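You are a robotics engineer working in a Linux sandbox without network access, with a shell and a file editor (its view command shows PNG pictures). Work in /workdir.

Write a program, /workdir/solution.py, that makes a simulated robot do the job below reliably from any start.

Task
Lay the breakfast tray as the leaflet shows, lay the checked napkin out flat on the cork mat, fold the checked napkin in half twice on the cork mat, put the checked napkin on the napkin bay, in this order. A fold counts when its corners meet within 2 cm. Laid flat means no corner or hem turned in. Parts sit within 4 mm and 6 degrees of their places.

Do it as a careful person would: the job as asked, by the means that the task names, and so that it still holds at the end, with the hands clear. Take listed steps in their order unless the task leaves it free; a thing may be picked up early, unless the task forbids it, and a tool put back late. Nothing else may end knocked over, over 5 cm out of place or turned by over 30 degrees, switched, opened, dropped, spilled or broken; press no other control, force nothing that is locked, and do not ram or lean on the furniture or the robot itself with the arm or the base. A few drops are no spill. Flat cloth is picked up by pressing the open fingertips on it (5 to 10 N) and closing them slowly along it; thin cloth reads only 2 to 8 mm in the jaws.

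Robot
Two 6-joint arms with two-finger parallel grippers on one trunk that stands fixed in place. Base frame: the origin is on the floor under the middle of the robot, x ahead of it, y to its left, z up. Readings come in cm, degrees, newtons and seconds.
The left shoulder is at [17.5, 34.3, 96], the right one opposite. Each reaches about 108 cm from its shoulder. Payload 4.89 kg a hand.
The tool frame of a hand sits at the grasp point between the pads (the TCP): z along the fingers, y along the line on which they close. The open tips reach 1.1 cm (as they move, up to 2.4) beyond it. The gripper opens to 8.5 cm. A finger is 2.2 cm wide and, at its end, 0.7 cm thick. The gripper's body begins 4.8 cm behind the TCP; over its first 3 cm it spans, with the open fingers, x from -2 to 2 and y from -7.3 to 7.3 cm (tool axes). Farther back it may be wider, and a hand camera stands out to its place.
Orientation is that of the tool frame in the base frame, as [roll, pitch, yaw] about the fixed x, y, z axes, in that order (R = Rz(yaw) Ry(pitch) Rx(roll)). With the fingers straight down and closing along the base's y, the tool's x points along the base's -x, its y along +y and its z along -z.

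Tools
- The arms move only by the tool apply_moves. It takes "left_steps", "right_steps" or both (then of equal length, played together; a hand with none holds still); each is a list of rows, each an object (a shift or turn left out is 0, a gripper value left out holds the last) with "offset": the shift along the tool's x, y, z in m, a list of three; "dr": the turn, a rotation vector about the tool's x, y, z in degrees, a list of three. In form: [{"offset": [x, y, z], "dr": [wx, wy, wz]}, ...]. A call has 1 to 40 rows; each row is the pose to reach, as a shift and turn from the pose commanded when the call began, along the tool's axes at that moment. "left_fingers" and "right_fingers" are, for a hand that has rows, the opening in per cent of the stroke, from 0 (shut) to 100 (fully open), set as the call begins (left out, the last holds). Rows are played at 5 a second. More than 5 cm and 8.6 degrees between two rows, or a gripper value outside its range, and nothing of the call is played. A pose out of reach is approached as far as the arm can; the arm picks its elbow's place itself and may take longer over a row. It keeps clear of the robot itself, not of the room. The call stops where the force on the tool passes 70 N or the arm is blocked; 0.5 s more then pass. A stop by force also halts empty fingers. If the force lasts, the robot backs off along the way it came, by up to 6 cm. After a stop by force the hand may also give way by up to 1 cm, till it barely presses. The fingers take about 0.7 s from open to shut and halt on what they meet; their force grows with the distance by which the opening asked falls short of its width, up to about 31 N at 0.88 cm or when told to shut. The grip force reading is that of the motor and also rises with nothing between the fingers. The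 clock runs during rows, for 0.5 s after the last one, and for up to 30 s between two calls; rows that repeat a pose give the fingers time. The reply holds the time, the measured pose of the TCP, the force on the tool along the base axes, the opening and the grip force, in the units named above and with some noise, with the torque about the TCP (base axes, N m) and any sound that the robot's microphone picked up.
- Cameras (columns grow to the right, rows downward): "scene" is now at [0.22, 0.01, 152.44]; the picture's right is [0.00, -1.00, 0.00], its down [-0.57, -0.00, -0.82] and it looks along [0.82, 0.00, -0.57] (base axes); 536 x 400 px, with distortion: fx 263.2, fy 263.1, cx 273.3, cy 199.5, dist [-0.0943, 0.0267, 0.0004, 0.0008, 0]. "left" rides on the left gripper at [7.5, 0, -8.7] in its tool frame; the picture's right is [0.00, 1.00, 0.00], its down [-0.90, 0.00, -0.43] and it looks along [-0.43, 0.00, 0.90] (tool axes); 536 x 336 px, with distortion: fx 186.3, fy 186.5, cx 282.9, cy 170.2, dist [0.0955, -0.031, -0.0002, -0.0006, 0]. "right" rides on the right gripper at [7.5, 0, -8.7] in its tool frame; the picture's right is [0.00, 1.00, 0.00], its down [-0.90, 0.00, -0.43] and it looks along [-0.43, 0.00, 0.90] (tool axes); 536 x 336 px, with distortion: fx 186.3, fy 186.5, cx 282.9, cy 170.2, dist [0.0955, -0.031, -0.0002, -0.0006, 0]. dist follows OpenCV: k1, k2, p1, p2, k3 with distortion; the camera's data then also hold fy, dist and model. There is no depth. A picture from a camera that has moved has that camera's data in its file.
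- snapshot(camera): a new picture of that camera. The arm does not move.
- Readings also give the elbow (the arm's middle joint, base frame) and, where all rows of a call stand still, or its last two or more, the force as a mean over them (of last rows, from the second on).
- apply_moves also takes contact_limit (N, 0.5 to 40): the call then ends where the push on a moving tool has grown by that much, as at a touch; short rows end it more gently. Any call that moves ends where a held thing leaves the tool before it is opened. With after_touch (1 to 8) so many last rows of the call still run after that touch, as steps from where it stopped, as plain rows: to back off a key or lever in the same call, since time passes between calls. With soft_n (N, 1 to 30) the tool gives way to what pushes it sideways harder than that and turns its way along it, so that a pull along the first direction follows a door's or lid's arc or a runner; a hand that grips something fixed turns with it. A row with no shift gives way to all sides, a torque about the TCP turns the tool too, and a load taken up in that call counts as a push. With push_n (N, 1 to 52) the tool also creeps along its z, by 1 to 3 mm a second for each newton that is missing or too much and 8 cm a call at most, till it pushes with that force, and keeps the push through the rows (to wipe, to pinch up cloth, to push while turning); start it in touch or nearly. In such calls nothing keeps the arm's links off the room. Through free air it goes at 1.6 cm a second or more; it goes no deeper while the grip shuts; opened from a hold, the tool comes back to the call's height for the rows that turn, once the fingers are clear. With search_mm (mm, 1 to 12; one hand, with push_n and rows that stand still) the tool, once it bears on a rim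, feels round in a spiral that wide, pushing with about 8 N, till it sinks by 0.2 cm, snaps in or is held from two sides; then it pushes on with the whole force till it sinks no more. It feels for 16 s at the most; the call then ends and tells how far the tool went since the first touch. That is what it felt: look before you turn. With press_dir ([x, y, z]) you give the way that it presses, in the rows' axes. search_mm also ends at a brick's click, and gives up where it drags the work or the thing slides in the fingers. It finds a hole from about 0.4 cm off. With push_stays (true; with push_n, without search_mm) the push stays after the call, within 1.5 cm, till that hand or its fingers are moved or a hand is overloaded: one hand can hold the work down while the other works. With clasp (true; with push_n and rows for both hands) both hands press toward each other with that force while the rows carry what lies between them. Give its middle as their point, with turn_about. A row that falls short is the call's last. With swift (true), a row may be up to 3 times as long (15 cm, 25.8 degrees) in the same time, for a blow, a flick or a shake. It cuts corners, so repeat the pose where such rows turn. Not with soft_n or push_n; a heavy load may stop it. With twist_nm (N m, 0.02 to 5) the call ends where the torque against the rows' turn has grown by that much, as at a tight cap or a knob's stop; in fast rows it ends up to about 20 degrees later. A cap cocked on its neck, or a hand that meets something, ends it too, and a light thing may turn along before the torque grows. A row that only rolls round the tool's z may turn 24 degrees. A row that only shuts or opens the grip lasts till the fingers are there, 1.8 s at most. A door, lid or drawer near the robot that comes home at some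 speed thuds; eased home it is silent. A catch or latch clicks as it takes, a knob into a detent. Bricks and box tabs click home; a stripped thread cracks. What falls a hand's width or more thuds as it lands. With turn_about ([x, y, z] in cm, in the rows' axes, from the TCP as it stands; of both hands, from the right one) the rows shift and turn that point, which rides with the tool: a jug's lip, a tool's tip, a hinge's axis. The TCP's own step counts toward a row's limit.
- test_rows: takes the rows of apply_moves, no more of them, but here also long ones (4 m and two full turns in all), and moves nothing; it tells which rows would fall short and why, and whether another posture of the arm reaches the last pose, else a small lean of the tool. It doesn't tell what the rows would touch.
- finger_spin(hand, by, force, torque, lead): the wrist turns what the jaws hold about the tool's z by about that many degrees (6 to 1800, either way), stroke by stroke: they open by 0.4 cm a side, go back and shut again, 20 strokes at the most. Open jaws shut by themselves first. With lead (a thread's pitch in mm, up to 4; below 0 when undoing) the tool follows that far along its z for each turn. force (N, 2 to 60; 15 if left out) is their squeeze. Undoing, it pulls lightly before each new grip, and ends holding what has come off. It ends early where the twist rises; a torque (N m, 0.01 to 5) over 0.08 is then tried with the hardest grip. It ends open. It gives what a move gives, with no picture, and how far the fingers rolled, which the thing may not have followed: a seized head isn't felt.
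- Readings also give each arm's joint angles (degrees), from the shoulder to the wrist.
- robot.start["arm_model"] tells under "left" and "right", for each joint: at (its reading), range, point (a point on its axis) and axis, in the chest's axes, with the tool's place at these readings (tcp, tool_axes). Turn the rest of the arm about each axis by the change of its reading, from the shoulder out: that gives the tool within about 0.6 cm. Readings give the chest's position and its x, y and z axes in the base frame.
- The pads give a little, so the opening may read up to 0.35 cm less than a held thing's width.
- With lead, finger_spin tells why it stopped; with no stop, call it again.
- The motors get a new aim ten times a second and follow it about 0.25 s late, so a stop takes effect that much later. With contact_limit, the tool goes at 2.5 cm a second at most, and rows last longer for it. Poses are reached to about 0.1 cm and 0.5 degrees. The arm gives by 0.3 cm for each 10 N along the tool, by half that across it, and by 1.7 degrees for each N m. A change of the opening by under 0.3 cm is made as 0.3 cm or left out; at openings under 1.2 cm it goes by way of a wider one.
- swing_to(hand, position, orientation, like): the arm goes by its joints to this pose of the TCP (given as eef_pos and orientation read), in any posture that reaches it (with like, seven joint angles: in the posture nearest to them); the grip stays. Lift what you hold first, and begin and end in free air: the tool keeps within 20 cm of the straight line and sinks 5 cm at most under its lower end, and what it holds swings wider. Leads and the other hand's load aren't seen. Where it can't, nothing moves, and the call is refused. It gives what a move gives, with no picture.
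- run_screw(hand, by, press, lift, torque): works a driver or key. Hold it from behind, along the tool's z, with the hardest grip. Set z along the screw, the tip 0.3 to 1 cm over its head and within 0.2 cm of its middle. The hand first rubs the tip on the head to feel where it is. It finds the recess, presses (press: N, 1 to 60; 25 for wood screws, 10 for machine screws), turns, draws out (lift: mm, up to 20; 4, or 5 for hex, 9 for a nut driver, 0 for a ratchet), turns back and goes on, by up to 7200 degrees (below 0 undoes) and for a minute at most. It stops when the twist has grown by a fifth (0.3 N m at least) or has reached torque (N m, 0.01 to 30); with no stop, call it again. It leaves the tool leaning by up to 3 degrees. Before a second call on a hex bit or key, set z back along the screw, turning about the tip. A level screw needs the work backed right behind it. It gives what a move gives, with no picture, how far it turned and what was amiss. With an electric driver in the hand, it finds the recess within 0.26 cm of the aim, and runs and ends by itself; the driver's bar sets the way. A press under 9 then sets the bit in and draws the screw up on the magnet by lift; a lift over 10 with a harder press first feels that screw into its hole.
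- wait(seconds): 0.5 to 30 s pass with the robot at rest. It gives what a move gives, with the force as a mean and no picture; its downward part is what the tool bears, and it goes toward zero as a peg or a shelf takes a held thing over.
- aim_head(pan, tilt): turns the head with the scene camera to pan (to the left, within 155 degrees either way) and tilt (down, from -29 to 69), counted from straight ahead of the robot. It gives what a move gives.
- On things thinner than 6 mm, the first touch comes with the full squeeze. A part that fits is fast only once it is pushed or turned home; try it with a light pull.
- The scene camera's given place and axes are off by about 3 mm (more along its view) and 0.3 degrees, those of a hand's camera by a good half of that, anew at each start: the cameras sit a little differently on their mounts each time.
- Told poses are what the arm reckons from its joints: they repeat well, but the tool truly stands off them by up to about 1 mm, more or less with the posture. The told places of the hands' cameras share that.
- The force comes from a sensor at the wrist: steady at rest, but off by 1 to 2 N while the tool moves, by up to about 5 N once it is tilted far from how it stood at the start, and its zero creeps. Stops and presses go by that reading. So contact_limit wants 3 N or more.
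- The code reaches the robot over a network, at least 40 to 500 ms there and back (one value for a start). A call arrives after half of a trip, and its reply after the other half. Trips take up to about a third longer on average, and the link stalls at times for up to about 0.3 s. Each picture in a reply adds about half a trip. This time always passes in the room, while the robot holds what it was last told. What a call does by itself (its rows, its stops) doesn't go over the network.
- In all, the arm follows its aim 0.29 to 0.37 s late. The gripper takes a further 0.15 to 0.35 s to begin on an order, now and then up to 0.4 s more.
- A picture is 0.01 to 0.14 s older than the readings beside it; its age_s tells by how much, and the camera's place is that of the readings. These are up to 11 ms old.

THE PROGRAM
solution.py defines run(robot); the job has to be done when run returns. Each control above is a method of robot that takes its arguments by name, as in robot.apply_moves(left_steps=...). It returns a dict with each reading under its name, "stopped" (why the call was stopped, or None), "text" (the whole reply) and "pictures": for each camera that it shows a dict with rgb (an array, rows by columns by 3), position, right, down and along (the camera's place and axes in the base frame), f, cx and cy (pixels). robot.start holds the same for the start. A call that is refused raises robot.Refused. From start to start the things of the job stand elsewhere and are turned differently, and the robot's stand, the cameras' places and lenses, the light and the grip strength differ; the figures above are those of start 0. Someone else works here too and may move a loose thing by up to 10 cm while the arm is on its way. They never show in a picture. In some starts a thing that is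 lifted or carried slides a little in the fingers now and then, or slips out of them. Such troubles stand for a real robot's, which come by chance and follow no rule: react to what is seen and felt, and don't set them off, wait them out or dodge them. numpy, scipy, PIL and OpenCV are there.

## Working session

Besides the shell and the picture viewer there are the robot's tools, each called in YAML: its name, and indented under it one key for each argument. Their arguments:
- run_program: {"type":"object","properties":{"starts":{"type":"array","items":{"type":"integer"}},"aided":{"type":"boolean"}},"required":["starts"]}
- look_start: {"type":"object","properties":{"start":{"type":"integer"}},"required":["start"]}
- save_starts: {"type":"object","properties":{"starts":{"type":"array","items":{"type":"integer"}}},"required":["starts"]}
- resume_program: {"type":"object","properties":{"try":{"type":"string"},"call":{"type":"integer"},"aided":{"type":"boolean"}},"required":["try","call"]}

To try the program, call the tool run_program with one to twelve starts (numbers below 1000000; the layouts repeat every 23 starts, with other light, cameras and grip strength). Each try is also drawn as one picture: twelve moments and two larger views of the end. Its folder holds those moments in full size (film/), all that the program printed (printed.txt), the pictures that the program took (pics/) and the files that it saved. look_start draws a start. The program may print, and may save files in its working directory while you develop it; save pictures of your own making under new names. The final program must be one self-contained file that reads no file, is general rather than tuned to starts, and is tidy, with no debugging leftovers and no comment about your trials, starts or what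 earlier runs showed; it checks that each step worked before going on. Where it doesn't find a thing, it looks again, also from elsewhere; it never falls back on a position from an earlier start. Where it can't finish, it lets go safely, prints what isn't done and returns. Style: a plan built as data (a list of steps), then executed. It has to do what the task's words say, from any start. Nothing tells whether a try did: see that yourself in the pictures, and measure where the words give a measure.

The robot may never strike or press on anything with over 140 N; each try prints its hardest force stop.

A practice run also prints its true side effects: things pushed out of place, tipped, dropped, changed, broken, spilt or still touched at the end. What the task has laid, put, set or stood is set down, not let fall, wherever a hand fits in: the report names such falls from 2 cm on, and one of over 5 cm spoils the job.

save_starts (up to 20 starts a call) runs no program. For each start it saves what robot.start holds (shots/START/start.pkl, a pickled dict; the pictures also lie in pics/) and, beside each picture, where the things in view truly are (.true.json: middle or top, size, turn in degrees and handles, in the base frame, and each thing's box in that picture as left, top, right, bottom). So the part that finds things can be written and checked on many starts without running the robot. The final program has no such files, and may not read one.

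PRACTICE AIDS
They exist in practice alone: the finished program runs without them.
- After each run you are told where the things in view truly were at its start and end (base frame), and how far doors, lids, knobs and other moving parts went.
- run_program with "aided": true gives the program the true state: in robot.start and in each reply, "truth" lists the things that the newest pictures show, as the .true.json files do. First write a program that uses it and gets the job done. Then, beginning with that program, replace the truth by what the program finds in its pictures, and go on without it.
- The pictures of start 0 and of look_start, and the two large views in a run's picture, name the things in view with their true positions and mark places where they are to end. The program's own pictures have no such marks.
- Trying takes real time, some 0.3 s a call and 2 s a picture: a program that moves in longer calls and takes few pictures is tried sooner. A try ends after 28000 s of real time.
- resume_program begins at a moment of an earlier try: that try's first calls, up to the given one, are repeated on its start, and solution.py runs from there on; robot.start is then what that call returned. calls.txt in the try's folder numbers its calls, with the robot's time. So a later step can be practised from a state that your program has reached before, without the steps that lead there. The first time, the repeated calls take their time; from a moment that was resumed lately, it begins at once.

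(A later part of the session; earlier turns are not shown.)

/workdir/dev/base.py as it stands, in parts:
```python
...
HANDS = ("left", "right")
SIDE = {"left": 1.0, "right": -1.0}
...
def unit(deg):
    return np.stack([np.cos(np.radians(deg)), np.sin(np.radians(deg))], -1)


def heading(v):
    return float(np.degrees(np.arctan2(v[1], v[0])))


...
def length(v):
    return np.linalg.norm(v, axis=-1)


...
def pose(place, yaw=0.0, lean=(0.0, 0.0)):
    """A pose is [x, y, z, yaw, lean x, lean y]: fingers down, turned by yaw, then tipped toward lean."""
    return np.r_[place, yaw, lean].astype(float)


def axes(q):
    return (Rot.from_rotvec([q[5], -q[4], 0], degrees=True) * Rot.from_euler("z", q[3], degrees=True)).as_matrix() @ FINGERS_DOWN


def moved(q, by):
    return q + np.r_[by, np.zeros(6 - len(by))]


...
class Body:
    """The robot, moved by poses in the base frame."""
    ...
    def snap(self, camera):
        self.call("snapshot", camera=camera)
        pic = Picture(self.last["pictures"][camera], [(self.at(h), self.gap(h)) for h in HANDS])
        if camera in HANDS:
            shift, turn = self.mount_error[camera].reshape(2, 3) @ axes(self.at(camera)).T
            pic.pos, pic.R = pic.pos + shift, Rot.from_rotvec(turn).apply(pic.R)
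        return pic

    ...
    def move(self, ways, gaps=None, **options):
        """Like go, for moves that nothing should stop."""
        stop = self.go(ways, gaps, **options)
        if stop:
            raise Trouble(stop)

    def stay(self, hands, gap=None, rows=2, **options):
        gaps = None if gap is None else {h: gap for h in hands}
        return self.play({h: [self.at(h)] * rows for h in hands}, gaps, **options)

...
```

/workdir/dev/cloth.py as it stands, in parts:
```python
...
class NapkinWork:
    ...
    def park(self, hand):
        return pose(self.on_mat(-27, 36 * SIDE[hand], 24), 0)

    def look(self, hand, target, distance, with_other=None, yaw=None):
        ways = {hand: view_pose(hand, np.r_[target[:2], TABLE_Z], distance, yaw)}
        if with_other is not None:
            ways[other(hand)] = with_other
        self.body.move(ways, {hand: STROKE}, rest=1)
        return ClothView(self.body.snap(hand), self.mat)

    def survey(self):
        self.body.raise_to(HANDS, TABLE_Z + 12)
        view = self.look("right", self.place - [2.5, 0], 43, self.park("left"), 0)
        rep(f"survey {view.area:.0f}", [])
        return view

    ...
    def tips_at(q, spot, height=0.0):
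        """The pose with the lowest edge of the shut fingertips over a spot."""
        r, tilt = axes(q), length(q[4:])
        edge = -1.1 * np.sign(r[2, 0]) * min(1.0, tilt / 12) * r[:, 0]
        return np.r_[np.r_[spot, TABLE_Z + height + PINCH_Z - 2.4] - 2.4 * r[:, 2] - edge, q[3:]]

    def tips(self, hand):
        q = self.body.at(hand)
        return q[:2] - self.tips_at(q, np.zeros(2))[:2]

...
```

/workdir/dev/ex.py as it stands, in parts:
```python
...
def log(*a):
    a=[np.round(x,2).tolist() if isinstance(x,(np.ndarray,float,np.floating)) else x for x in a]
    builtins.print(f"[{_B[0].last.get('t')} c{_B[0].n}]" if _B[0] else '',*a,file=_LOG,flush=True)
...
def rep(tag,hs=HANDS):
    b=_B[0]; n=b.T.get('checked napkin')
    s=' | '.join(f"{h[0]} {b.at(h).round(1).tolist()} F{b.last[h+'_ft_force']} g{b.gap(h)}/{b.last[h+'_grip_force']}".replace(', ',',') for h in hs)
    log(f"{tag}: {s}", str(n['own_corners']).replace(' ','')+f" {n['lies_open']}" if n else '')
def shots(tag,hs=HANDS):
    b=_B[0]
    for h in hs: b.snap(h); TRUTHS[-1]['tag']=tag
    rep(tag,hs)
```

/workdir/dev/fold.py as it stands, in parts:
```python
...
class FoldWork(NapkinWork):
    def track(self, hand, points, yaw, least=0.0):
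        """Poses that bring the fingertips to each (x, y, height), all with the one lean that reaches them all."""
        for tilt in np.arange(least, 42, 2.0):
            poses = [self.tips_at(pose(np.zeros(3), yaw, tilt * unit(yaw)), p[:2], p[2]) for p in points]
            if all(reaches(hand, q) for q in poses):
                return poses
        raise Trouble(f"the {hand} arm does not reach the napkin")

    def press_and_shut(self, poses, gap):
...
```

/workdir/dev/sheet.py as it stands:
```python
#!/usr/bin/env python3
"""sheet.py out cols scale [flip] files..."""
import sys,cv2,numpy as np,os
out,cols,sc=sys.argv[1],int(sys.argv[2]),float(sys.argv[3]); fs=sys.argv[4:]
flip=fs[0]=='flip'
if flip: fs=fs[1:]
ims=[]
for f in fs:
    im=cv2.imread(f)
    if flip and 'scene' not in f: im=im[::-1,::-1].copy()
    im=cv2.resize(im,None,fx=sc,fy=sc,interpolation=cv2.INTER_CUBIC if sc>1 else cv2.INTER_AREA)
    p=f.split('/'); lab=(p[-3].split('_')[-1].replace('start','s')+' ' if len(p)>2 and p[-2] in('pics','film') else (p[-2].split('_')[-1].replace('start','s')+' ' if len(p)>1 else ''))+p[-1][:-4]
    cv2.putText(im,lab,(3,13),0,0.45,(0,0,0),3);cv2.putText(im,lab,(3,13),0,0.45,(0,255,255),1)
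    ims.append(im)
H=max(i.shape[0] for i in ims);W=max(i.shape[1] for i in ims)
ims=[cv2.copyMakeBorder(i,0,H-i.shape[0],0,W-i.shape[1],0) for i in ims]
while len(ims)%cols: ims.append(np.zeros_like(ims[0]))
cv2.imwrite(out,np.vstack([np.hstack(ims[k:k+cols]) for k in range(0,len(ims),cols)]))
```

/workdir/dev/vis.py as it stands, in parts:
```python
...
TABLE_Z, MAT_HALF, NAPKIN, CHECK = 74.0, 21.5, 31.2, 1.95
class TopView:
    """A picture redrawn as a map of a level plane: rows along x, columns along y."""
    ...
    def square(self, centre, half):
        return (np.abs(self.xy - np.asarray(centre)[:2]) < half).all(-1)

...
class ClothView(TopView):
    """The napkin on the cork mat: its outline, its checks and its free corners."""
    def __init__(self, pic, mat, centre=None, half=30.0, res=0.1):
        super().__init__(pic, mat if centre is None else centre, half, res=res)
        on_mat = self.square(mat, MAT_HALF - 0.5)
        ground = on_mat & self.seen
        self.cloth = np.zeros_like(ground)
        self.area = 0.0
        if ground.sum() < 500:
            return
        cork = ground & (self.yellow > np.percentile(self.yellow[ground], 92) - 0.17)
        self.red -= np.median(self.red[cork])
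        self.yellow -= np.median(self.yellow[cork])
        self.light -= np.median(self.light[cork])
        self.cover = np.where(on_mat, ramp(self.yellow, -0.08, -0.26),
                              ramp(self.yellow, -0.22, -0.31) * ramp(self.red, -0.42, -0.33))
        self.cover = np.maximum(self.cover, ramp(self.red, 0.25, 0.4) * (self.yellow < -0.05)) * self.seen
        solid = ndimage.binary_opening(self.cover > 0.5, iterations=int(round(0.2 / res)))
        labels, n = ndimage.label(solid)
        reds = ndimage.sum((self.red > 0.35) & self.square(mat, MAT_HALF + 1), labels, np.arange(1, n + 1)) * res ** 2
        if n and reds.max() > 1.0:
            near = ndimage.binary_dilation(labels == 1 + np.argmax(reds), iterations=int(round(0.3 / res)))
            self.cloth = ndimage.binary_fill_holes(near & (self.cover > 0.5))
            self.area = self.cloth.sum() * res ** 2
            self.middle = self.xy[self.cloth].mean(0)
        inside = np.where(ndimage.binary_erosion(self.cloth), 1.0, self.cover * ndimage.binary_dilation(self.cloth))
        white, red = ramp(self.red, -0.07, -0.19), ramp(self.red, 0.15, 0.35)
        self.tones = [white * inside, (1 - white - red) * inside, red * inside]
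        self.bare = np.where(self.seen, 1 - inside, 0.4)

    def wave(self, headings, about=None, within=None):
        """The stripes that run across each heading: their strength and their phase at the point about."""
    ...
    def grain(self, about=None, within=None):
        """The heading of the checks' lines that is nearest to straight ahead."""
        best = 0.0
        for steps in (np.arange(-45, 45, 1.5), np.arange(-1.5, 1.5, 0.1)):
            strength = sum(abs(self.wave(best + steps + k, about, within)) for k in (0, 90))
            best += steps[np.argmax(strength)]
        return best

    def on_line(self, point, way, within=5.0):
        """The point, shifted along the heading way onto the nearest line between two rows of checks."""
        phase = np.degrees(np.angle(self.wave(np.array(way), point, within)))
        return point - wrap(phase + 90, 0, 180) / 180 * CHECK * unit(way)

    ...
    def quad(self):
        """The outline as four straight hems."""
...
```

resume_program:
  try: "026_start4"
  call: 39
  aided: true

```text
start 4: the program ran to its end; ended at 90 s after 12 calls; force stops 0; side effects: bt napkin is still touched; picture: runs/027_start4/film.png
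truly, at the start (base frame, cm): juice glass middle [98.1, 48.2, 78.2], turned 1.0 degrees; salt shaker middle [93.2, 41.6, 77.6], turned 1.0 degrees; marmalade pot middle [87.6, 48.2, 76.6], turned 1.0 degrees; egg cup middle [77.4, 48.4, 76.3], turned 1.0 degrees; marmalade pot lid middle [82.2, 42.2, 75.8], turned 1.0 degrees; boiled egg middle [70.7, 42.3, 77.5], turned 1.0 degrees; checked napkin middle [82.1, -15.5, 75.8], its own corners [[75.9, -15.2, 74.1], [84.4, -24.1, 74.2], [94.5, -18.2, 74.1], [78.9, -3.4, 74.1]], 26% lying open; cork mat top [85.0, -12.0, 74.0], turned -90.0 degrees; napkin bay top [76.6, 22.5, 74.6], turned -90.0 degrees
truly, at the end (base frame, cm): juice glass middle [98.1, 48.2, 78.2], turned 1.0 degrees; salt shaker middle [93.2, 41.6, 77.6], turned 1.0 degrees; marmalade pot middle [87.6, 48.2, 76.6], turned 1.0 degrees; egg cup middle [77.4, 48.4, 76.3], turned 1.0 degrees; marmalade pot lid middle [82.2, 42.2, 75.8], turned 1.0 degrees; boiled egg middle [70.7, 42.3, 77.5], turned 1.0 degrees; checked napkin middle [73.7, -15.8, 81.6], its own corners [[80.9, -16.5, 74.1], [80.8, -16.7, 74.5], [82.0, -18.1, 76.8], [80.4, -14.6, 76.4]], 12% lying open; cork mat top [85.0, -12.0, 74.0], turned -90.0 degrees; napkin bay top [76.6, 22.5, 74.6], turned -90.0 degrees; breakfast tray middle [85.0, 22.5, 74.9], turned -90.0 degrees
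run
    b.move({'left':[at(s,3,g),at(s,10,g),at(end-[0,20],17,0)]},{'left':0},step=3,rest=2); shots('hung')
    ~~~~~~^^^^^^^^^^^^^^^^^^^^^^^^^^^^^^^^^^^^^^^^^^^^^^^^^^^^^^^^^^^^^^^^^^^^^^^^^^^^^^
  File "solution.py", line 252, in move
    raise Trouble(stop)
<run_path>.Trouble: the arm fell short
```

```bash
cd /workdir/runs; sed -E 's/ F\[[^]]*\]//g; s/\| r \[[^]]*\] g[0-9./]*//' 027_start4/log.txt | cut -c1-320; cd ../dev; python3 sheet.py ../tmp/s.png 4 0.72 flip $(ls ../runs/027_start4/pics/*.png | tail -14)
```

```text
[70.8 c3] survey 473:  [[79.5,4.5,74.1],[79.9,-26.7,74.1],[80.2,-27.1,74.1],[79.8,2.2,74.6]] 0.48
[70.8 c3] strip [[80.6, 4.45], [64.73, 4.35], [65.55, -27.11], [79.84, -27.31]] [31.77, 15.87, 31.47, 14.29]
[76.9 c6] line [76.21, -11.73] [76.21, -11.95]
[80.7 c8] pushed: l [76.2,-12.0,76.2,-1.1,0.2,0.1] g5.28/1.7  [[79.5,4.5,74.1],[79.9,-26.7,74.1],[80.2,-27.1,74.1],[79.8,2.2,74.6]] 0.48
[87.3 c9] shut: l [76.3,-12.0,76.6,-1.1,0.1,0.2] g0.26/5.5  [[80.6,2.2,74.1],[81.0,-24.8,74.1],[81.9,-23.8,74.1],[80.9,-0.4,74.7]] 0.43
[87.3 c11] shut: l [76.3,-12.0,76.6,-1.1,0.1,0.2] g0.26/5.5  [[80.6,2.2,74.1],[81.0,-24.8,74.1],[81.9,-23.8,74.1],[80.9,-0.4,74.7]] 0.43
[90.3 c12]    SHORT {'left': ([76.2, -18.0, 93.6, 0.0, 0.0, 0.0], [76.0, -15.6, 90.6, -0.1, 0.3, -0.1])} ['left hand out of reach, approached as far as the arm can: row 8 (row 8: joint 3 at its end (1 is at the shoulder); short by 1.3 cm and 0.0 degrees)', "left joints allow a turn about the tool's z of: [200.0, -140.0
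```

View /workdir/tmp/s.png

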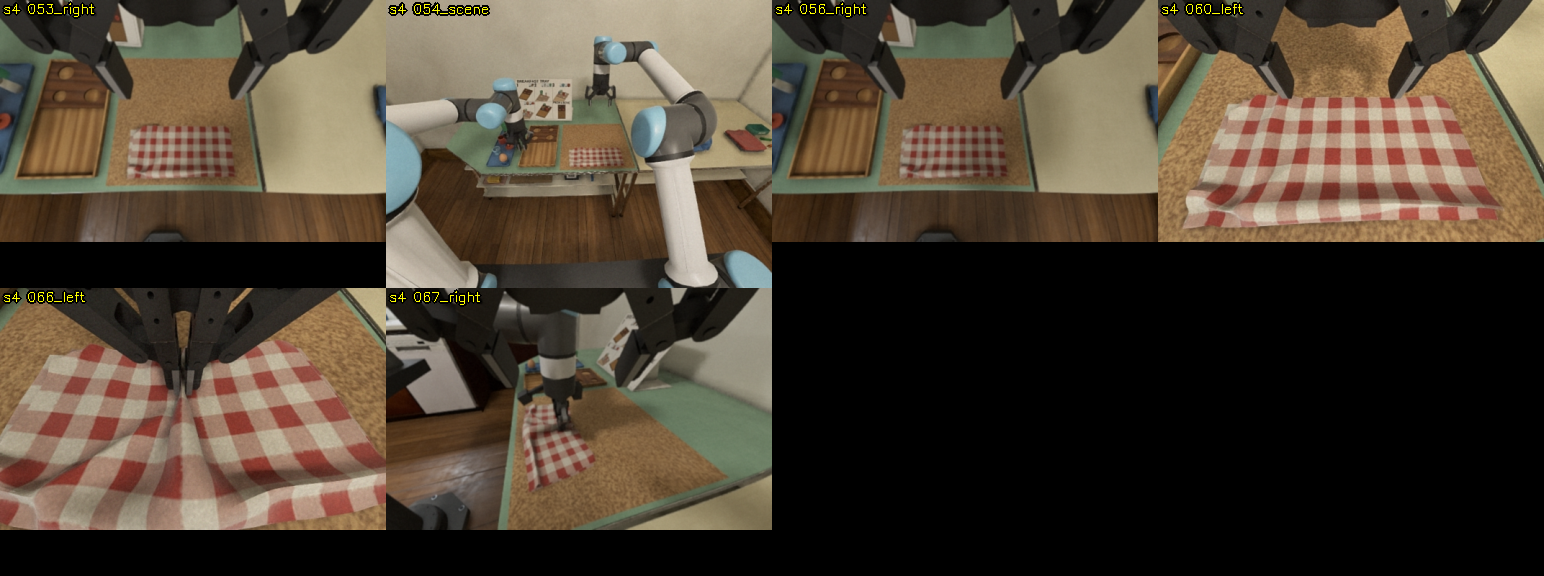

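```bash
cd /workdir/dev
cat > e20.py <<'E'

def at(spot,z,yaw,lean=(0,0)):
    q=pose(np.zeros(3),yaw,lean); return np.r_[np.r_[spot,TABLE_Z+z+0.25]-2.4*axes(q)[:,2],q[3:]]
def along(ps): return {h:[p[h] for p in ps] for h in HANDS}
def fold1(b,w,M,gap=3.4):
    v=w.survey()
    g=v.grain(); mid=v.on_line(v.on_line(v.middle,g,12),g+90,12)
    L=24
    pair=lambda c,g,z,side=0: {h:w.tips_at(pose(np.zeros(3),g,L*unit(g)+side*unit(g+90)),c-SIDE[h]*13.3*unit(g),z) for h in HANDS}
    b.move(pair(mid,g,14),{h:8.5 for h in HANDS}); b.move(pair(mid,g,8),rest=1)
    qs=pair(mid,g,0)
    for h in HANDS:
        spot=mid-SIDE[h]*13.3*unit(g); c=ClothView(b.snap(h),M,spot,12,0.07); s=c.on_line(spot,g+90,4); log('line',spot,s,abs(c.wave(np.array(g+90),spot,4)))
        if abs(c.wave(np.array(g+90),spot,4))>0.05: qs[h]=moved(qs[h],s-spot)
    w.press_and_shut(qs,gap)
    end=np.array([M[0]-5,-3-6.2])
    b.move(along([pair(mid,g,3),pair(mid,g,10),pair(end+[0,18.5],0,16,6)]),{h:0 for h in HANDS},step=3,rest=2); shots('hung')
    b.move(along([pair(end+[0,s],0,z,l) for s,z,l in [(18,13.5,6),(14,9.5,15),(9,4.5,28),(5,2,35),(0,1.0,35)]]),step=2,rest=1); shots('laid')
    b.stay(HANDS,1.6,rows=4)
    b.move({h:[moved(b.at(h),-3*axes(b.at(h))[:,2]),moved(b.at(h),-8*axes(b.at(h))[:,2])] for h in HANDS},step=1.5); shots('clear')
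    b.move(pair(end,0,12))
def fold2(b,w,M,gap=4.0,inset=1.6):
    w.place=np.array([M[0]-5,-3])
    v=w.survey(); q=v.quad(); log('strip',q.tips,q.sides,q.short)
    far, near = {"left": 0, "right": 3}, {"left": 1, "right": 2}
    g=heading(q.tips[0]+q.tips[3]-q.tips[1]-q.tips[2])
    P={h:w.track(h,[np.r_[q.tips[far[h]]+inset*q.inward[far[h]],z] for z in (0,7,14)],g-45*SIDE[h],20) for h in HANDS}
    b.move({h:[moved(p[2],[0,8*SIDE[h],0]),p[1]] for h,p in P.items()},{h:gap for h in HANDS},rest=1); shots('hover')
    w.press_and_shut({h:p[0] for h,p in P.items()},gap); shots('shut')
    S={h:w.tips(h) for h in HANDS}; c=(S['left']+S['right'])/2; half=length(S['left']-S['right'])/2-0.15
    def pair(c,g,z,s,tilt=20):
        lean=lambda h: (1-s)*P[h][0][4:]+s*tilt*unit(g-45*SIDE[h])
        return {h:at(c+SIDE[h]*half*unit(g+90),z,g-(45+90*s)*SIDE[h],lean(h)) for h in HANDS}
    R=13.3; foot=c-R*unit(g)
    b.move(along([pair(c,g,2.2,0),pair(c-6*unit(g),g,8,0.2),pair(foot,g,R,0.5)]),{h:0 for h in HANDS},step=2,rest=2); shots('apex')
    C=np.array(b.T['checked napkin']['own_corners']); low=C[C[:,2]<76.5][:,:2].mean(0)
    goal=low+2.1*unit(g)+2.1*unit(g-90)-half*unit(g+90); goal=goal-((goal-foot)@unit(g+90))*unit(g+90); log('goal',goal,low,foot)
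    b.move(along([pair(foot+(goal-foot)*np.sin(np.radians(a)),g,max(0.9,R*np.cos(np.radians(a))*0.9),0.5+a/180,20+a/6) for a in (20,40,60,75)]),step=2,rest=1); shots('near')
    b.move(pair(goal,g,0.9,1,35),step=1,rest=1); shots('down')
    b.stay(HANDS,1.6,rows=4); shots('open')
    b.move({h:[moved(b.at(h),-3*axes(b.at(h))[:,2]),moved(b.at(h),-10*axes(b.at(h))[:,2])] for h in HANDS},step=1.5); shots('clear')
    w.place=np.array([M[0]-12,-3]); w.survey(); w.look('right',w.place,22,yaw=0)
def run(robot):
    b = Body(robot)
    b.snap('scene')
    M=np.array(b.T['napkin bay']['top'])[:2]+[8.4,-34.5]
    w=FoldWork(b,M)
    try:
        fold1(b,w,M); fold2(b,w,M)
    except Exception: print(traceback.format_exc()[-300:])
E
./mk.sh base.py vis.py see.py ex.py cloth.py fold.py e20.py
cat > lg.sh <<'E'
#!/bin/bash
# lg.sh rundir : compact log
sed -E 's/ F\[[^]]*\]//g; s/,-?[0-9.]+,-?[0-9.]+,-?[0-9.]+\] g/] g/g' /workdir/runs/$1/log.txt | cut -c1-${2:-300}
E
chmod +x lg.sh
```

```text
(no output)
```

resume_program:
  try: "009_start4"
  call: 16
  aided: true

```text
start 4: the program ran to its end; ended at 53 s after 11 calls; force stops 0; side effects: bt napkin is still touched; picture: runs/028_start4/film.png
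truly, at the start (base frame, cm): juice glass middle [98.1, 48.2, 78.2], turned 1.0 degrees; salt shaker middle [93.2, 41.6, 77.6], turned 1.0 degrees; marmalade pot middle [87.6, 48.2, 76.6], turned 1.0 degrees; egg cup middle [77.4, 48.4, 76.3], turned 1.0 degrees; marmalade pot lid middle [82.2, 42.2, 75.8], turned 1.0 degrees; boiled egg middle [70.7, 42.3, 77.5], turned 1.0 degrees; checked napkin middle [82.1, -15.5, 75.8], its own corners [[75.9, -15.2, 74.1], [84.4, -24.1, 74.2], [94.5, -18.2, 74.1], [78.9, -3.4, 74.1]], 26% lying open; cork mat top [85.0, -12.0, 74.0], turned -90.0 degrees; napkin bay top [76.6, 22.5, 74.6], turned -90.0 degrees
truly, at the end (base frame, cm): juice glass middle [98.1, 48.2, 78.2], turned 1.0 degrees; salt shaker middle [93.2, 41.6, 77.6], turned 1.0 degrees; marmalade pot middle [87.6, 48.2, 76.6], turned 1.0 degrees; egg cup middle [77.4, 48.4, 76.3], turned 1.0 degrees; marmalade pot lid middle [82.2, 42.2, 75.8], turned 1.0 degrees; boiled egg middle [70.7, 42.3, 77.5], turned 1.0 degrees; checked napkin middle [79.9, 8.4, 82.7], its own corners [[63.6, 8.3, 76.4], [64.9, 6.6, 76.3], [95.2, 7.1, 75.1], [94.4, 8.4, 75.5]], 9% lying open; cork mat top [85.0, -12.0, 74.0], turned -90.0 degrees; napkin bay top [76.6, 22.5, 74.6], turned -90.0 degrees; breakfast tray middle [85.0, 22.5, 74.9], turned -90.0 degrees; breakfast leaflet middle [121.8, 23.5, 87.3], turned -93.0 degrees; crockery tray middle [84.7, 45.5, 75.0], turned -89.0 degrees
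,g,10),pair(end+[0,18.5],0,16,6)]),{h:0 for h in HANDS},step=3,rest=2); shots('hung')
    ~~~~~~^^^^^^^^^^^^^^^^^^^^^^^^^^^^^^^^^^^^^^^^^^^^^^^^^^^^^^^^^^^^^^^^^^^^^^^^^^^^^^^^^^^^^^^^^^^^^^^^^^^^
  File "solution.py", line 252, in move
    raise Trouble(stop)
<run_path>.Trouble: the arm fell short
```

```bash
cd /workdir/dev; ./lg.sh 028_start4;  python3 sheet.py ../tmp/s.png 4 0.72 flip $(ls ../runs/028_start4/pics/*.png | tail -24)
```

```text
[35.8 c3] survey 966:  [[64.7,2.0,74.1],[64.8,-29.3,74.3],[95.4,-29.3,74.1],[95.3,0.0,74.5]] 0.97
[40.7 c6] line [66.45, -13.88] [66.47, -12.9] 0.0
[40.7 c7] line [93.05, -14.34] [93.05, -14.34] 0.12
[45.3 c9] pushed: l [66.7,-13.9,76.7] g3.46/0.0 | r [93.4,-14.3,76.6] g3.46/1.1 [[64.7,2.0,74.1],[64.9,-29.3,74.3],[95.4,-29.4,74.1],[95.3,0.1,74.5]] 0.98
[49.0 c10] shut: l [66.8,-13.9,76.8] g0.17/44.9 | r [93.4,-14.3,76.7] g0.17/44.4 [[64.3,0.0,74.1],[64.7,-27.4,74.3],[95.6,-28.1,74.1],[95.2,-0.8,74.7]] 0.9
[52.6 c11]    SHORT {'left': ([66.7, 9.0, 92.9, 0.0, 24.0, 6.0], [66.8, 9.1, 92.5, -0.3, 23.8, 6.1]), 'right': ([93.3, 9.0, 92.9, 0.0, 24.0, 6.0], [93.1, 7.5, 91.9, -0.0, 23.9, 5.6])} ['right hand out of reach, approached as far as the arm can: row 14 (row 14: joint 3 at its end (1 is at the shoulde
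```

View /workdir/tmp/s.png

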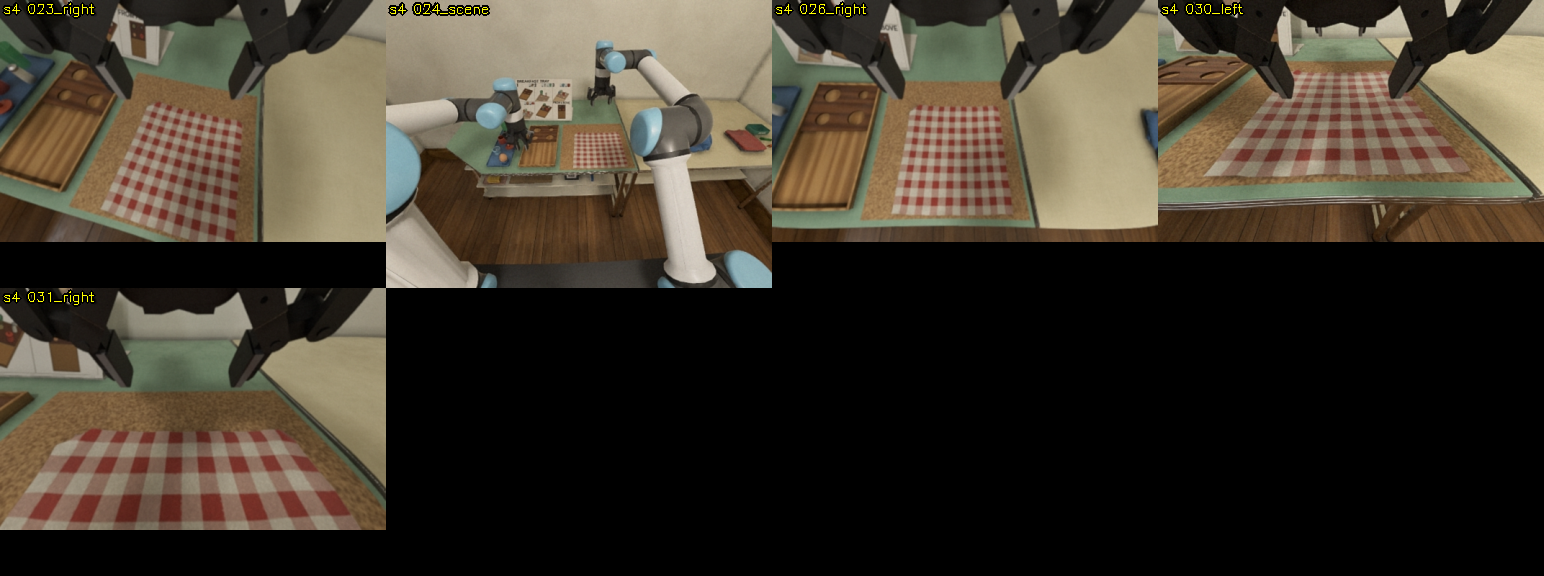

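```bash
cd /workdir/dev; python3 - <<'E'
s=open('vis.py').read()
old=s[s.index("        on_mat = self.square(mat, MAT_HALF - 0.5)"):s.index("        self.cover = np.where(on_mat")]
new='''        on_mat = self.square(mat, MAT_HALF - 0.5)
        self.cloth = np.zeros_like(on_mat)
        self.area = 0.0
        whole = TopView(pic, mat, MAT_HALF - 0.5, res=0.2)
        if whole.seen.sum() < 200:
            return
        cork = whole.seen & (whole.yellow > np.percentile(whole.yellow[whole.seen], 94) - 0.17)
        self.red -= np.median(whole.red[cork])
        self.yellow -= np.median(whole.yellow[cork])
        self.light -= np.median(whole.light[cork])
'''
open('vis.py','w').write(s.replace(old,new))
s=open('e20.py').read()
s=s.replace("L=24\n","L=28\n").replace("end=np.array([M[0]-5,-3-6.2])","end=np.array([M[0]-5,-4-6.2])").replace("pair(end+[0,18.5],0,16,6)","pair(end+[0,18.5],0,15.5,10)").replace("(18,13.5,6)","(18,13.5,10)")
open('e20.py','w').write(s)
E
./mk.sh base.py vis.py see.py ex.py cloth.py fold.py e20.py; ls ../runs | tail -3
```

```text
026_start4
027_start4
028_start4
```

resume_program:
  try: "009_start4"
  call: 16
  aided: true

```text
start 4: the program ran to its end; ended at 87 s after 38 calls; force stops 1, the hardest at 70 N; side effects: bt napkin is still touched; picture: runs/029_start4/film.png
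truly, at the start (base frame, cm): juice glass middle [98.1, 48.2, 78.2], turned 1.0 degrees; salt shaker middle [93.2, 41.6, 77.6], turned 1.0 degrees; marmalade pot middle [87.6, 48.2, 76.6], turned 1.0 degrees; egg cup middle [77.4, 48.4, 76.3], turned 1.0 degrees; marmalade pot lid middle [82.2, 42.2, 75.8], turned 1.0 degrees; boiled egg middle [70.7, 42.3, 77.5], turned 1.0 degrees; checked napkin middle [82.1, -15.5, 75.8], its own corners [[75.9, -15.2, 74.1], [84.4, -24.1, 74.2], [94.5, -18.2, 74.1], [78.9, -3.4, 74.1]], 26% lying open; cork mat top [85.0, -12.0, 74.0], turned -90.0 degrees; napkin bay top [76.6, 22.5, 74.6], turned -90.0 degrees
truly, at the end (base frame, cm): juice glass middle [98.1, 48.2, 78.2], turned 1.0 degrees; salt shaker middle [93.2, 41.6, 77.6], turned 1.0 degrees; marmalade pot middle [87.6, 48.2, 76.6], turned 1.0 degrees; marmalade pot lid middle [82.2, 42.2, 75.8], turned 1.0 degrees; checked napkin middle [75.8, -4.1, 74.6], its own corners [[65.5, 3.3, 74.1], [66.3, 3.1, 74.1], [86.3, -8.9, 74.4], [75.4, 2.8, 77.5]], 29% lying open; cork mat top [85.0, -12.0, 74.0], turned -90.0 degrees; breakfast tray middle [85.0, 22.5, 74.9], turned -90.0 degrees; crockery tray middle [84.7, 45.5, 75.0], turned -89.0 degrees
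down')
    ~~~~~~^^^^^^^^^^^^^^^^^^^^^^^^^^^^^^^^^^^^^
  File "solution.py", line 252, in move
    raise Trouble(stop)
<run_path>.Trouble: stopped in row 3 (right hand): the force on the tool passed its limit at 70 N (the readings are from after the stop); the commanded pose is now the measured one
```

```bash
cd /workdir/dev; R=$(ls ../runs | tail -1); ./lg.sh $R;  python3 sheet.py ../tmp/s.png 4 0.72 flip $(ls ../runs/$R/pics/*.png | tail -24)
```

```text
[35.9 c3] survey 966:  [[64.7,2.0,74.1],[64.8,-29.3,74.3],[95.4,-29.3,74.1],[95.3,0.0,74.5]] 0.97
[41.0 c6] line [66.46, -13.88] [66.45, -13.99] 0.09
[41.0 c7] line [93.05, -14.34] [93.05, -14.34] 0.12
[45.7 c9] pushed: l [66.6,-14.1,76.7] g3.46/0.3 | r [93.4,-14.3,76.6] g3.46/1.0 [[64.8,1.9,74.1],[65.0,-29.3,74.3],[95.5,-29.5,74.1],[95.3,0.1,74.5]] 0.98
[48.8 c10] shut: l [66.7,-14.1,76.7] g0.17/44.8 | r [93.4,-14.4,76.7] g0.17/44.3 [[64.4,0.0,74.1],[65.3,-28.1,74.3],[95.9,-28.1,74.1],[95.3,-0.9,74.7]] 0.91
[52.6 c13] hung: l [66.5,7.9,91.9] g0.17/45.2 | r [93.0,7.8,91.8] g0.17/44.5 [[63.9,8.0,75.6],[65.3,5.6,75.7],[95.3,6.8,75.2],[94.7,8.3,75.6]] 0.09
[57.0 c16] laid: l [66.6,-11.7,77.5] g0.17/45.0 | r [93.3,-11.6,77.5] g0.17/45.2 [[64.2,3.7,74.1],[65.0,3.4,74.1],[95.8,3.3,74.2],[95.0,3.2,74.8]] 0.48
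[62.0 c20] clear: l [63.2,-16.1,83.2] g1.55/0.0 | r [89.7,-16.1,83.1] g1.55/0.1 [[64.3,3.8,74.1],[65.1,3.4,74.1],[95.8,3.3,74.2],[95.0,3.3,74.8]] 0.5
[67.3 c23] survey 496:  [[64.3,3.8,74.1],[65.1,3.4,74.1],[95.8,3.3,74.2],[95.0,3.3,74.8]] 0.5
[67.3 c23] strip [[95.64, 4.17], [64.08, 4.06], [64.13, -11.72], [95.53, -11.61]] [15.78, 31.56, 15.78, 31.4] [1.07, 0.2, 1.05, -0.04]
[71.3 c26] hover: l [94.8,3.0,83.8] g4.03/0.1 | r [94.5,-10.4,83.8] g4.03/0.0 [[64.3,3.8,74.1],[65.1,3.4,74.1],[95.8,3.3,74.2],[95.0,3.3,74.8]] 0.5
[75.2 c28] pushed: l [94.8,2.8,76.6] g4.09/1.4 | r [94.8,-10.2,76.6] g4.03/0.6 [[64.3,3.8,74.1],[65.1,3.4,74.1],[95.9,3.2,74.2],[95.1,3.1,74.8]] 0.5
[77.7 c29] shut: l [94.8,2.3,76.8] g0.2/44.7 | r [94.8,-9.8,76.8] g0.17/45.0 [[65.6,3.3,74.1],[66.3,3.1,74.1],[95.7,2.5,74.0],[94.7,2.3,75.2]] 0.48
[77.7 c31] shut: l [94.8,2.3,76.8] g0.2/44.7 | r [94.8,-9.8,76.8] g0.17/45.0 [[65.6,3.3,74.1],[66.3,3.1,74.1],[95.7,2.5,74.0],[94.7,2.3,75.2]] 0.48
[81.9 c34] apex: l [80.7,2.4,89.2] g0.17/44.6 | r [80.8,-10.1,89.2] g0.17/44.7 [[65.5,3.3,74.1],[66.3,3.1,74.1],[88.1,-8.8,74.6],[81.1,2.6,87.7]] 0.3
[81.9 c34] goal [75.41, -3.79] [73.3, -0.8] [81.31, -3.77]
[85.1 c37] near: l [74.6,3.0,79.4] g0.17/44.6 | r [74.7,-10.6,79.5] g0.17/44.5 [[65.6,3.3,74.1],[66.3,3.1,74.1],[86.3,-9.0,74.5],[75.5,2.8,78.1]] 0.29
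[86.9 c38]    stop: stopped in row 3 (right hand): the force on the tool passed its limit at 70 N (the readings are from after the
```

View /workdir/tmp/s.png

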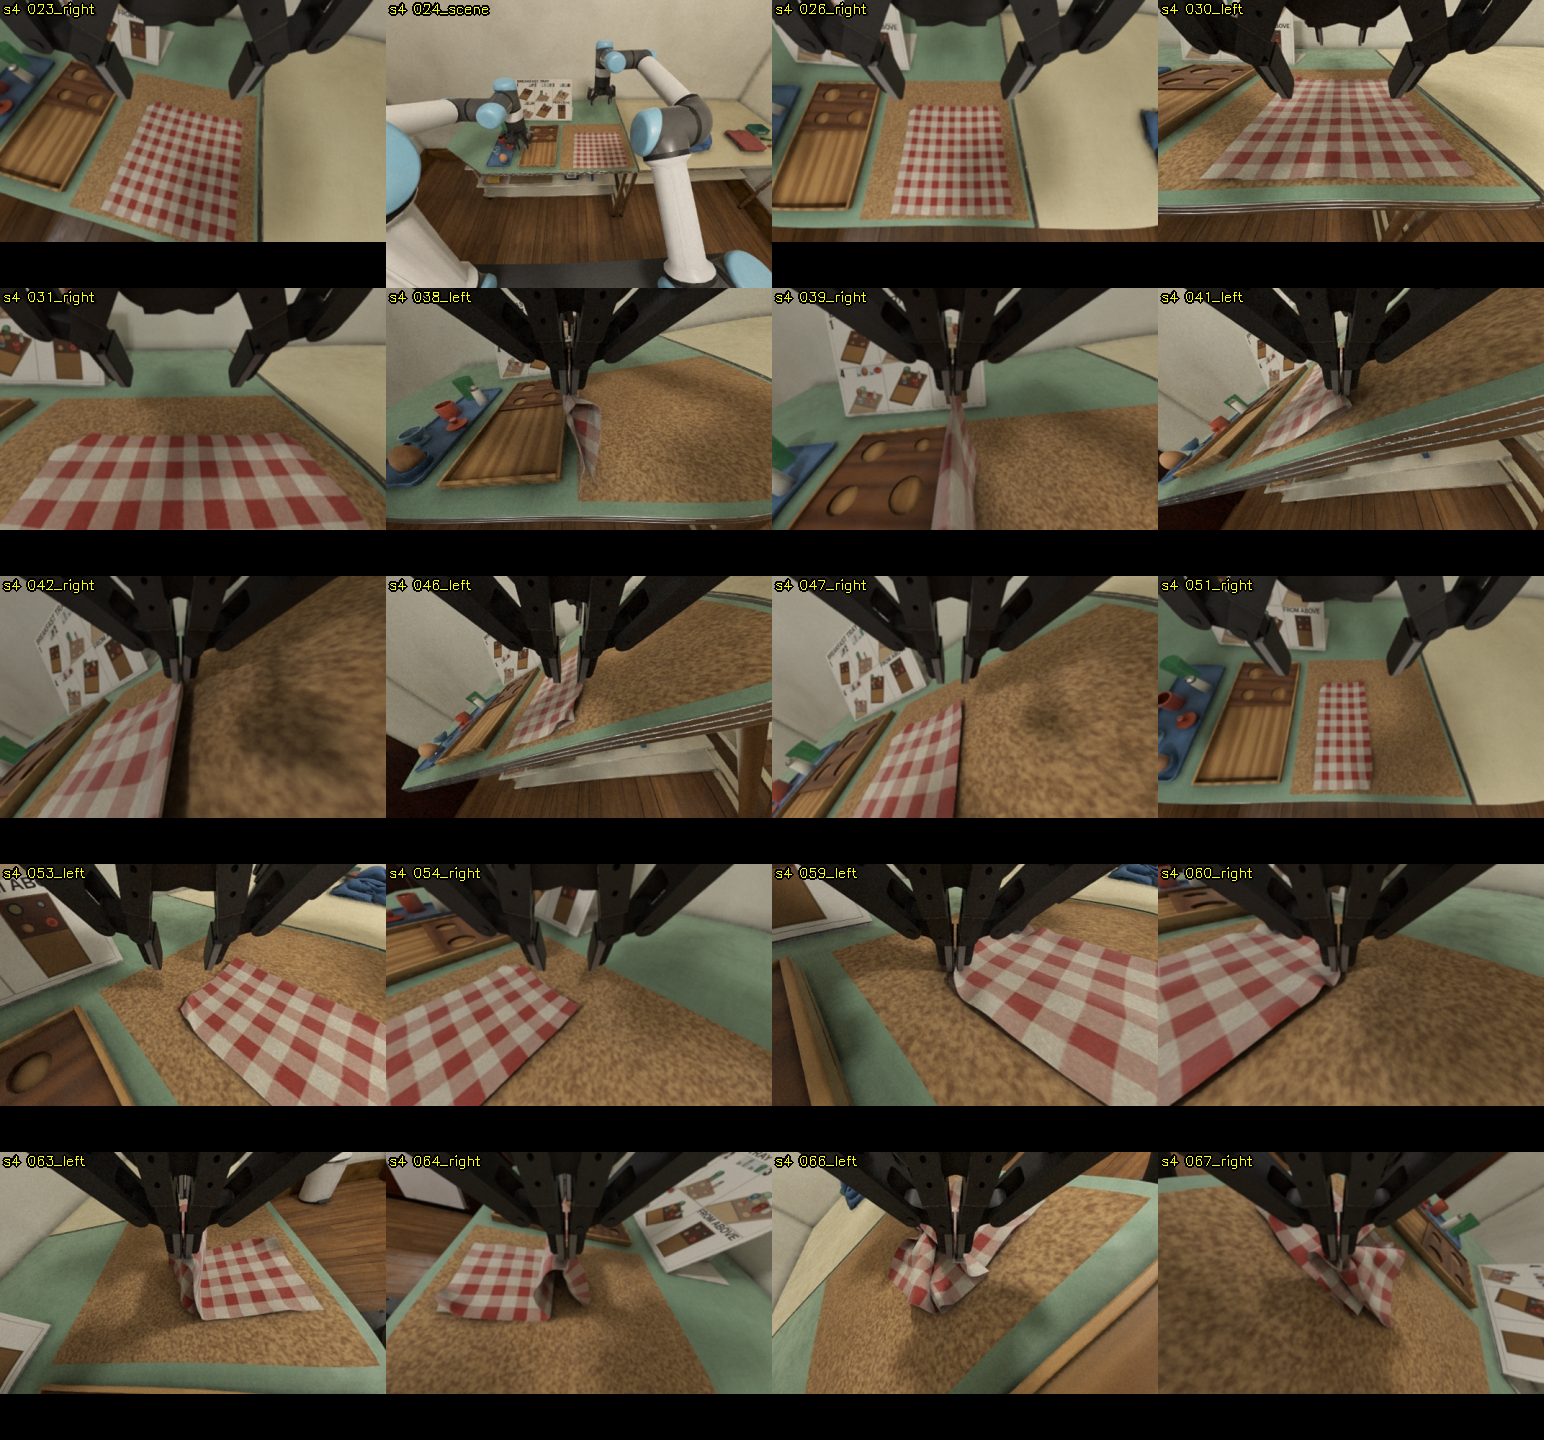

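```bash
cd /workdir/dev; tail -3 ../runs/029_start4/log.txt | cut -c1-400; tail -3 ../runs/029_start4/calls.txt
cat > e21.py <<'E'

def at(spot,z,yaw,lean=(0,0)):
    q=pose(np.zeros(3),yaw,lean); return np.r_[np.r_[spot,TABLE_Z+z+0.25]-2.4*axes(q)[:,2],q[3:]]
def along(ps): return {h:[p[h] for p in ps] for h in ps[0]}
def back_off(b,hs):
    b.stay(hs,1.8,rows=4)
    b.move({h:[moved(b.at(h),-3*axes(b.at(h))[:,2]),moved(b.at(h),-9*axes(b.at(h))[:,2])] for h in hs},step=1.5); shots('clear')
def fold1(b,w,M,gap=3.4):
    v=w.survey()
    g=v.grain(); mid=v.on_line(v.on_line(v.middle,g,12),g+90,12)
    pair=lambda c,g,z,lean=0: {h:at(c+SIDE[h]*13.3*unit(g+90),z,g-90*SIDE[h],lean*unit(g)) for h in HANDS}
    b.move(pair(mid,g,12),{h:8.5 for h in HANDS}); b.move(pair(mid,g,6),rest=1)
    qs=pair(mid,g,0)
    for h in HANDS:
        spot=qs[h][:2].copy(); s=ClothView(b.snap(h),M,spot,12,0.07).on_line(spot,g,4); log('line',spot,s); qs[h][:2]=s
    w.press_and_shut(qs,gap)
    end=M+[-18.5,2]
    b.move(along([pair(mid,g,3),pair(mid,g,10),pair(end+[19,0],0,16)]),{h:0 for h in HANDS},step=3,rest=2); rep('hung')
    b.move(along([pair(end+[s,0],0,z,l) for s,z,l in [(18,13.5,0),(14,9.5,10),(9,4.5,25),(5,2,35),(0,1.0,35)]]),step=2,rest=1); rep('laid')
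    back_off(b,HANDS)
    b.move(pair(end,0,12))
def fold2(b,w,M,gap=7.8):
    w.place=M+[-12,2]
    v=w.survey(); q=v.quad(); log('strip',q.tips,q.sides,q.short)
    g=v.grain(); mid=v.on_line(q.middle,g+90,12)
    def pair(c,g,z,tilt=0,apart=0):
        side=-tilt*unit(g+90)
        return {'left':w.tips_at(pose(np.zeros(3),g-180,side),c+(5.8+apart)*unit(g),z),
                'right':w.tips_at(pose(np.zeros(3),g,28*unit(g)+side*0.7),c-(6.6+apart)*unit(g),z)}
    b.move({'right':moved(pair(mid,g,14)['right'],[-6,-22,0])})
    b.move({'left':pair(mid,g,12)['left']},{'left':8.5})
    b.move(pair(mid,g,7),{h:8.5 for h in HANDS},rest=1); shots('hover')
    w.press_and_shut(pair(mid,g,0),gap); shots('shut')
    end=np.array([mid[0],M[1]+16])
    b.move(along([pair(mid,g,3),pair(mid,g,9),pair(end-[0,18],0,14)]),{h:0 for h in HANDS},step=3,rest=2); shots('hung')
    b.move(along([pair(end-[0,s],0,z,l) for s,z,l in [(17,11.5,0),(14,8.5,10),(9,4,25),(5,2,35),(0,1.2,35)]]),step=2,rest=1); shots('laid')
    back_off(b,HANDS)
    b.move({'right':moved(b.at('right'),[-5,-25,8]),'left':moved(b.at('left'),[0,8,8])})
    b.move({'right':w.park('right'),'left':w.park('left')})
    w.look('left',end-[0,4],24,yaw=0); rep('square',[])
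def run(robot):
    b = Body(robot)
    b.snap('scene')
    M=np.array(b.T['napkin bay']['top'])[:2]+[8.4,-34.5]
    w=FoldWork(b,M)
    try:
        if b.T['checked napkin']['lies_open']>0.7: fold1(b,w,M)
        fold2(b,w,M)
    except Exception: print(traceback.format_exc()[-300:])
E
./mk.sh base.py vis.py see.py ex.py cloth.py fold.py e21.py
```

```text
[81.9 c34] goal [75.41, -3.79] [73.3, -0.8] [81.31, -3.77]
[85.1 c37] near: l [74.6,3.0,79.4,-127.6,22.0,-22.5] F[0.3,-20.0,-0.2] g0.17/44.6 | r [74.7,-10.6,79.5,128.0,22.0,22.8] F[1.1,18.8,1.6] g0.17/44.5 [[65.6,3.3,74.1],[66.3,3.1,74.1],[86.3,-9.0,74.5],[75.5,2.8,78.1]] 0.29
[86.9 c38]    stop: stopped in row 3 (right hand): the force on the tool passed its limit at 70 N (the readings are from after the
52 85.3 s snapshot
53 85.5 s snapshot
54 86.9 s apply_moves
```

resume_program:
  try: "009_start4"
  call: 16
  aided: true

```text
start 4: the program ran to its end; ended at 90 s after 30 calls; force stops 0; side effects: bt napkin is still touched; picture: runs/030_start4/film.png
truly, at the start (base frame, cm): juice glass middle [98.1, 48.2, 78.2], turned 1.0 degrees; salt shaker middle [93.2, 41.6, 77.6], turned 1.0 degrees; marmalade pot middle [87.6, 48.2, 76.6], turned 1.0 degrees; egg cup middle [77.4, 48.4, 76.3], turned 1.0 degrees; marmalade pot lid middle [82.2, 42.2, 75.8], turned 1.0 degrees; boiled egg middle [70.7, 42.3, 77.5], turned 1.0 degrees; checked napkin middle [82.1, -15.5, 75.8], its own corners [[75.9, -15.2, 74.1], [84.4, -24.1, 74.2], [94.5, -18.2, 74.1], [78.9, -3.4, 74.1]], 26% lying open; cork mat top [85.0, -12.0, 74.0], turned -90.0 degrees; napkin bay top [76.6, 22.5, 74.6], turned -90.0 degrees
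truly, at the end (base frame, cm): juice glass middle [98.1, 48.2, 78.2], turned 1.0 degrees; salt shaker middle [93.2, 41.6, 77.6], turned 1.0 degrees; marmalade pot middle [87.6, 48.2, 76.6], turned 1.0 degrees; egg cup middle [77.4, 48.4, 76.3], turned 1.0 degrees; marmalade pot lid middle [82.2, 42.2, 75.8], turned 1.0 degrees; boiled egg middle [70.7, 42.3, 77.5], turned 1.0 degrees; checked napkin middle [72.1, -13.7, 81.4], its own corners [[75.4, -9.5, 74.1], [77.8, -15.9, 74.1], [80.0, -15.4, 74.1], [78.4, -10.4, 75.4]], 11% lying open; cork mat top [85.0, -12.0, 74.0], turned -90.0 degrees; napkin bay top [76.6, 22.5, 74.6], turned -90.0 degrees; breakfast tray middle [85.0, 22.5, 74.9], turned -90.0 degrees
),pair(mid,g,9),pair(end-[0,18],0,14)]),{h:0 for h in HANDS},step=3,rest=2); shots('hung')
    ~~~~~~^^^^^^^^^^^^^^^^^^^^^^^^^^^^^^^^^^^^^^^^^^^^^^^^^^^^^^^^^^^^^^^^^^^^^^^^^^^^^^^^^^^^^^^^^^^^^^^
  File "solution.py", line 252, in move
    raise Trouble(stop)
<run_path>.Trouble: the arm fell short
```

```bash
cd /workdir/dev; R=$(ls ../runs | tail -1); ./lg.sh $R;  python3 sheet.py ../tmp/s.png 4 0.72 flip $(ls ../runs/$R/pics/*.png | tail -12)
```

```text
[35.8 c3] survey 966:  [[64.7,2.0,74.1],[64.8,-29.3,74.3],[95.4,-29.3,74.1],[95.3,0.0,74.5]] 0.97
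[41.7 c6] line [79.98, -0.81] [80.25, -0.81]
[41.7 c7] line [79.52, -27.41] [80.14, -27.42]
[46.3 c9] pushed: l [80.3,-0.8,76.4] g3.46/1.1 | r [80.2,-27.5,76.4] g3.46/0.6 [[64.7,2.0,74.1],[64.8,-29.3,74.3],[95.4,-29.3,74.1],[95.3,0.0,74.5]] 0.97
[50.1 c10] shut: l [80.3,-0.9,76.6] g0.17/44.2 | r [80.2,-27.5,76.5] g0.17/44.4 [[66.3,2.1,74.1],[66.3,-29.3,74.3],[94.0,-29.8,74.1],[93.9,0.4,74.7]] 0.9
[53.2 c11] hung: l [85.6,3.4,92.2] g0.17/45.2 | r [85.5,-23.3,92.3] g0.17/44.1 [[84.6,5.5,75.2],[85.6,-24.9,75.5],[86.6,-25.2,75.9],[85.9,4.7,76.0]] 0.08
[57.2 c12] laid: l [65.1,3.4,77.3] g0.17/44.6 | r [65.2,-23.4,77.2] g0.17/43.8 [[80.7,6.0,74.1],[80.5,-25.2,74.1],[80.6,-25.3,74.1],[80.2,4.9,74.8]] 0.5
[61.9 c16] clear: l [59.9,3.3,84.6] g1.75/0.0 | r [60.0,-23.4,84.5] g1.75/0.0 [[80.7,6.0,74.1],[80.5,-25.2,74.1],[80.6,-25.3,74.1],[80.2,4.9,74.8]] 0.51
[68.1 c19] survey 495:  [[80.7,6.0,74.1],[80.5,-25.2,74.1],[80.6,-25.3,74.1],[80.2,4.9,74.8]] 0.51
[68.1 c19] strip [[80.73, 6.0], [64.75, 6.0], [65.06, -25.5], [80.42, -25.5]] [31.5, 15.98, 31.5, 15.35] [0.3, 0.25, 0.09, 0.58]
[79.5 c24] hover: l [78.5,-9.8,83.7] g8.51/0.1 | r [66.0,-9.9,83.8] g8.51/0.1 [[80.7,6.0,74.1],[80.5,-25.2,74.1],[80.6,-25.3,74.1],[80.2,4.9,74.8]] 0.51
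[83.5 c26] pushed: l [78.6,-10.0,75.5] g7.89/2.5 | r [66.3,-9.9,75.8] g7.89/2.1 [[80.8,6.0,74.1],[80.5,-25.2,74.1],[80.6,-25.4,74.1],[80.2,4.9,74.8]] 0.51
[87.6 c27] shut: l [78.6,-10.1,76.6] g0.82/44.9 | r [66.0,-9.9,76.8] g0.82/38.7 [[81.0,2.6,74.1],[80.4,-22.2,74.1],[80.5,-22.4,74.1],[80.4,1.3,74.8]] 0.4
[87.6 c29] shut: l [78.6,-10.1,76.6] g0.82/44.9 | r [66.0,-9.9,76.8] g0.82/38.7 [[81.0,2.6,74.1],[80.4,-22.2,74.1],[80.5,-22.4,74.1],[80.4,1.3,74.8]] 0.4
[90.4 c30]    SHORT {'left': ([78.5, -14.0, 90.6, -180.0, 0.0, 0.0], [78.4, -12.8, 88.9, -179.9, -0.0, 0.3]), 'right': ([66.0, -14.0, 90.9, 0.0, 28.0, 0.0], [66.0, -14.1, 90.4, -0.0, 27.7, 0.4])} ['left hand out of reach, approached as far as the arm can: row 7 (row 7: joint 3 at its end (1 is at th
```

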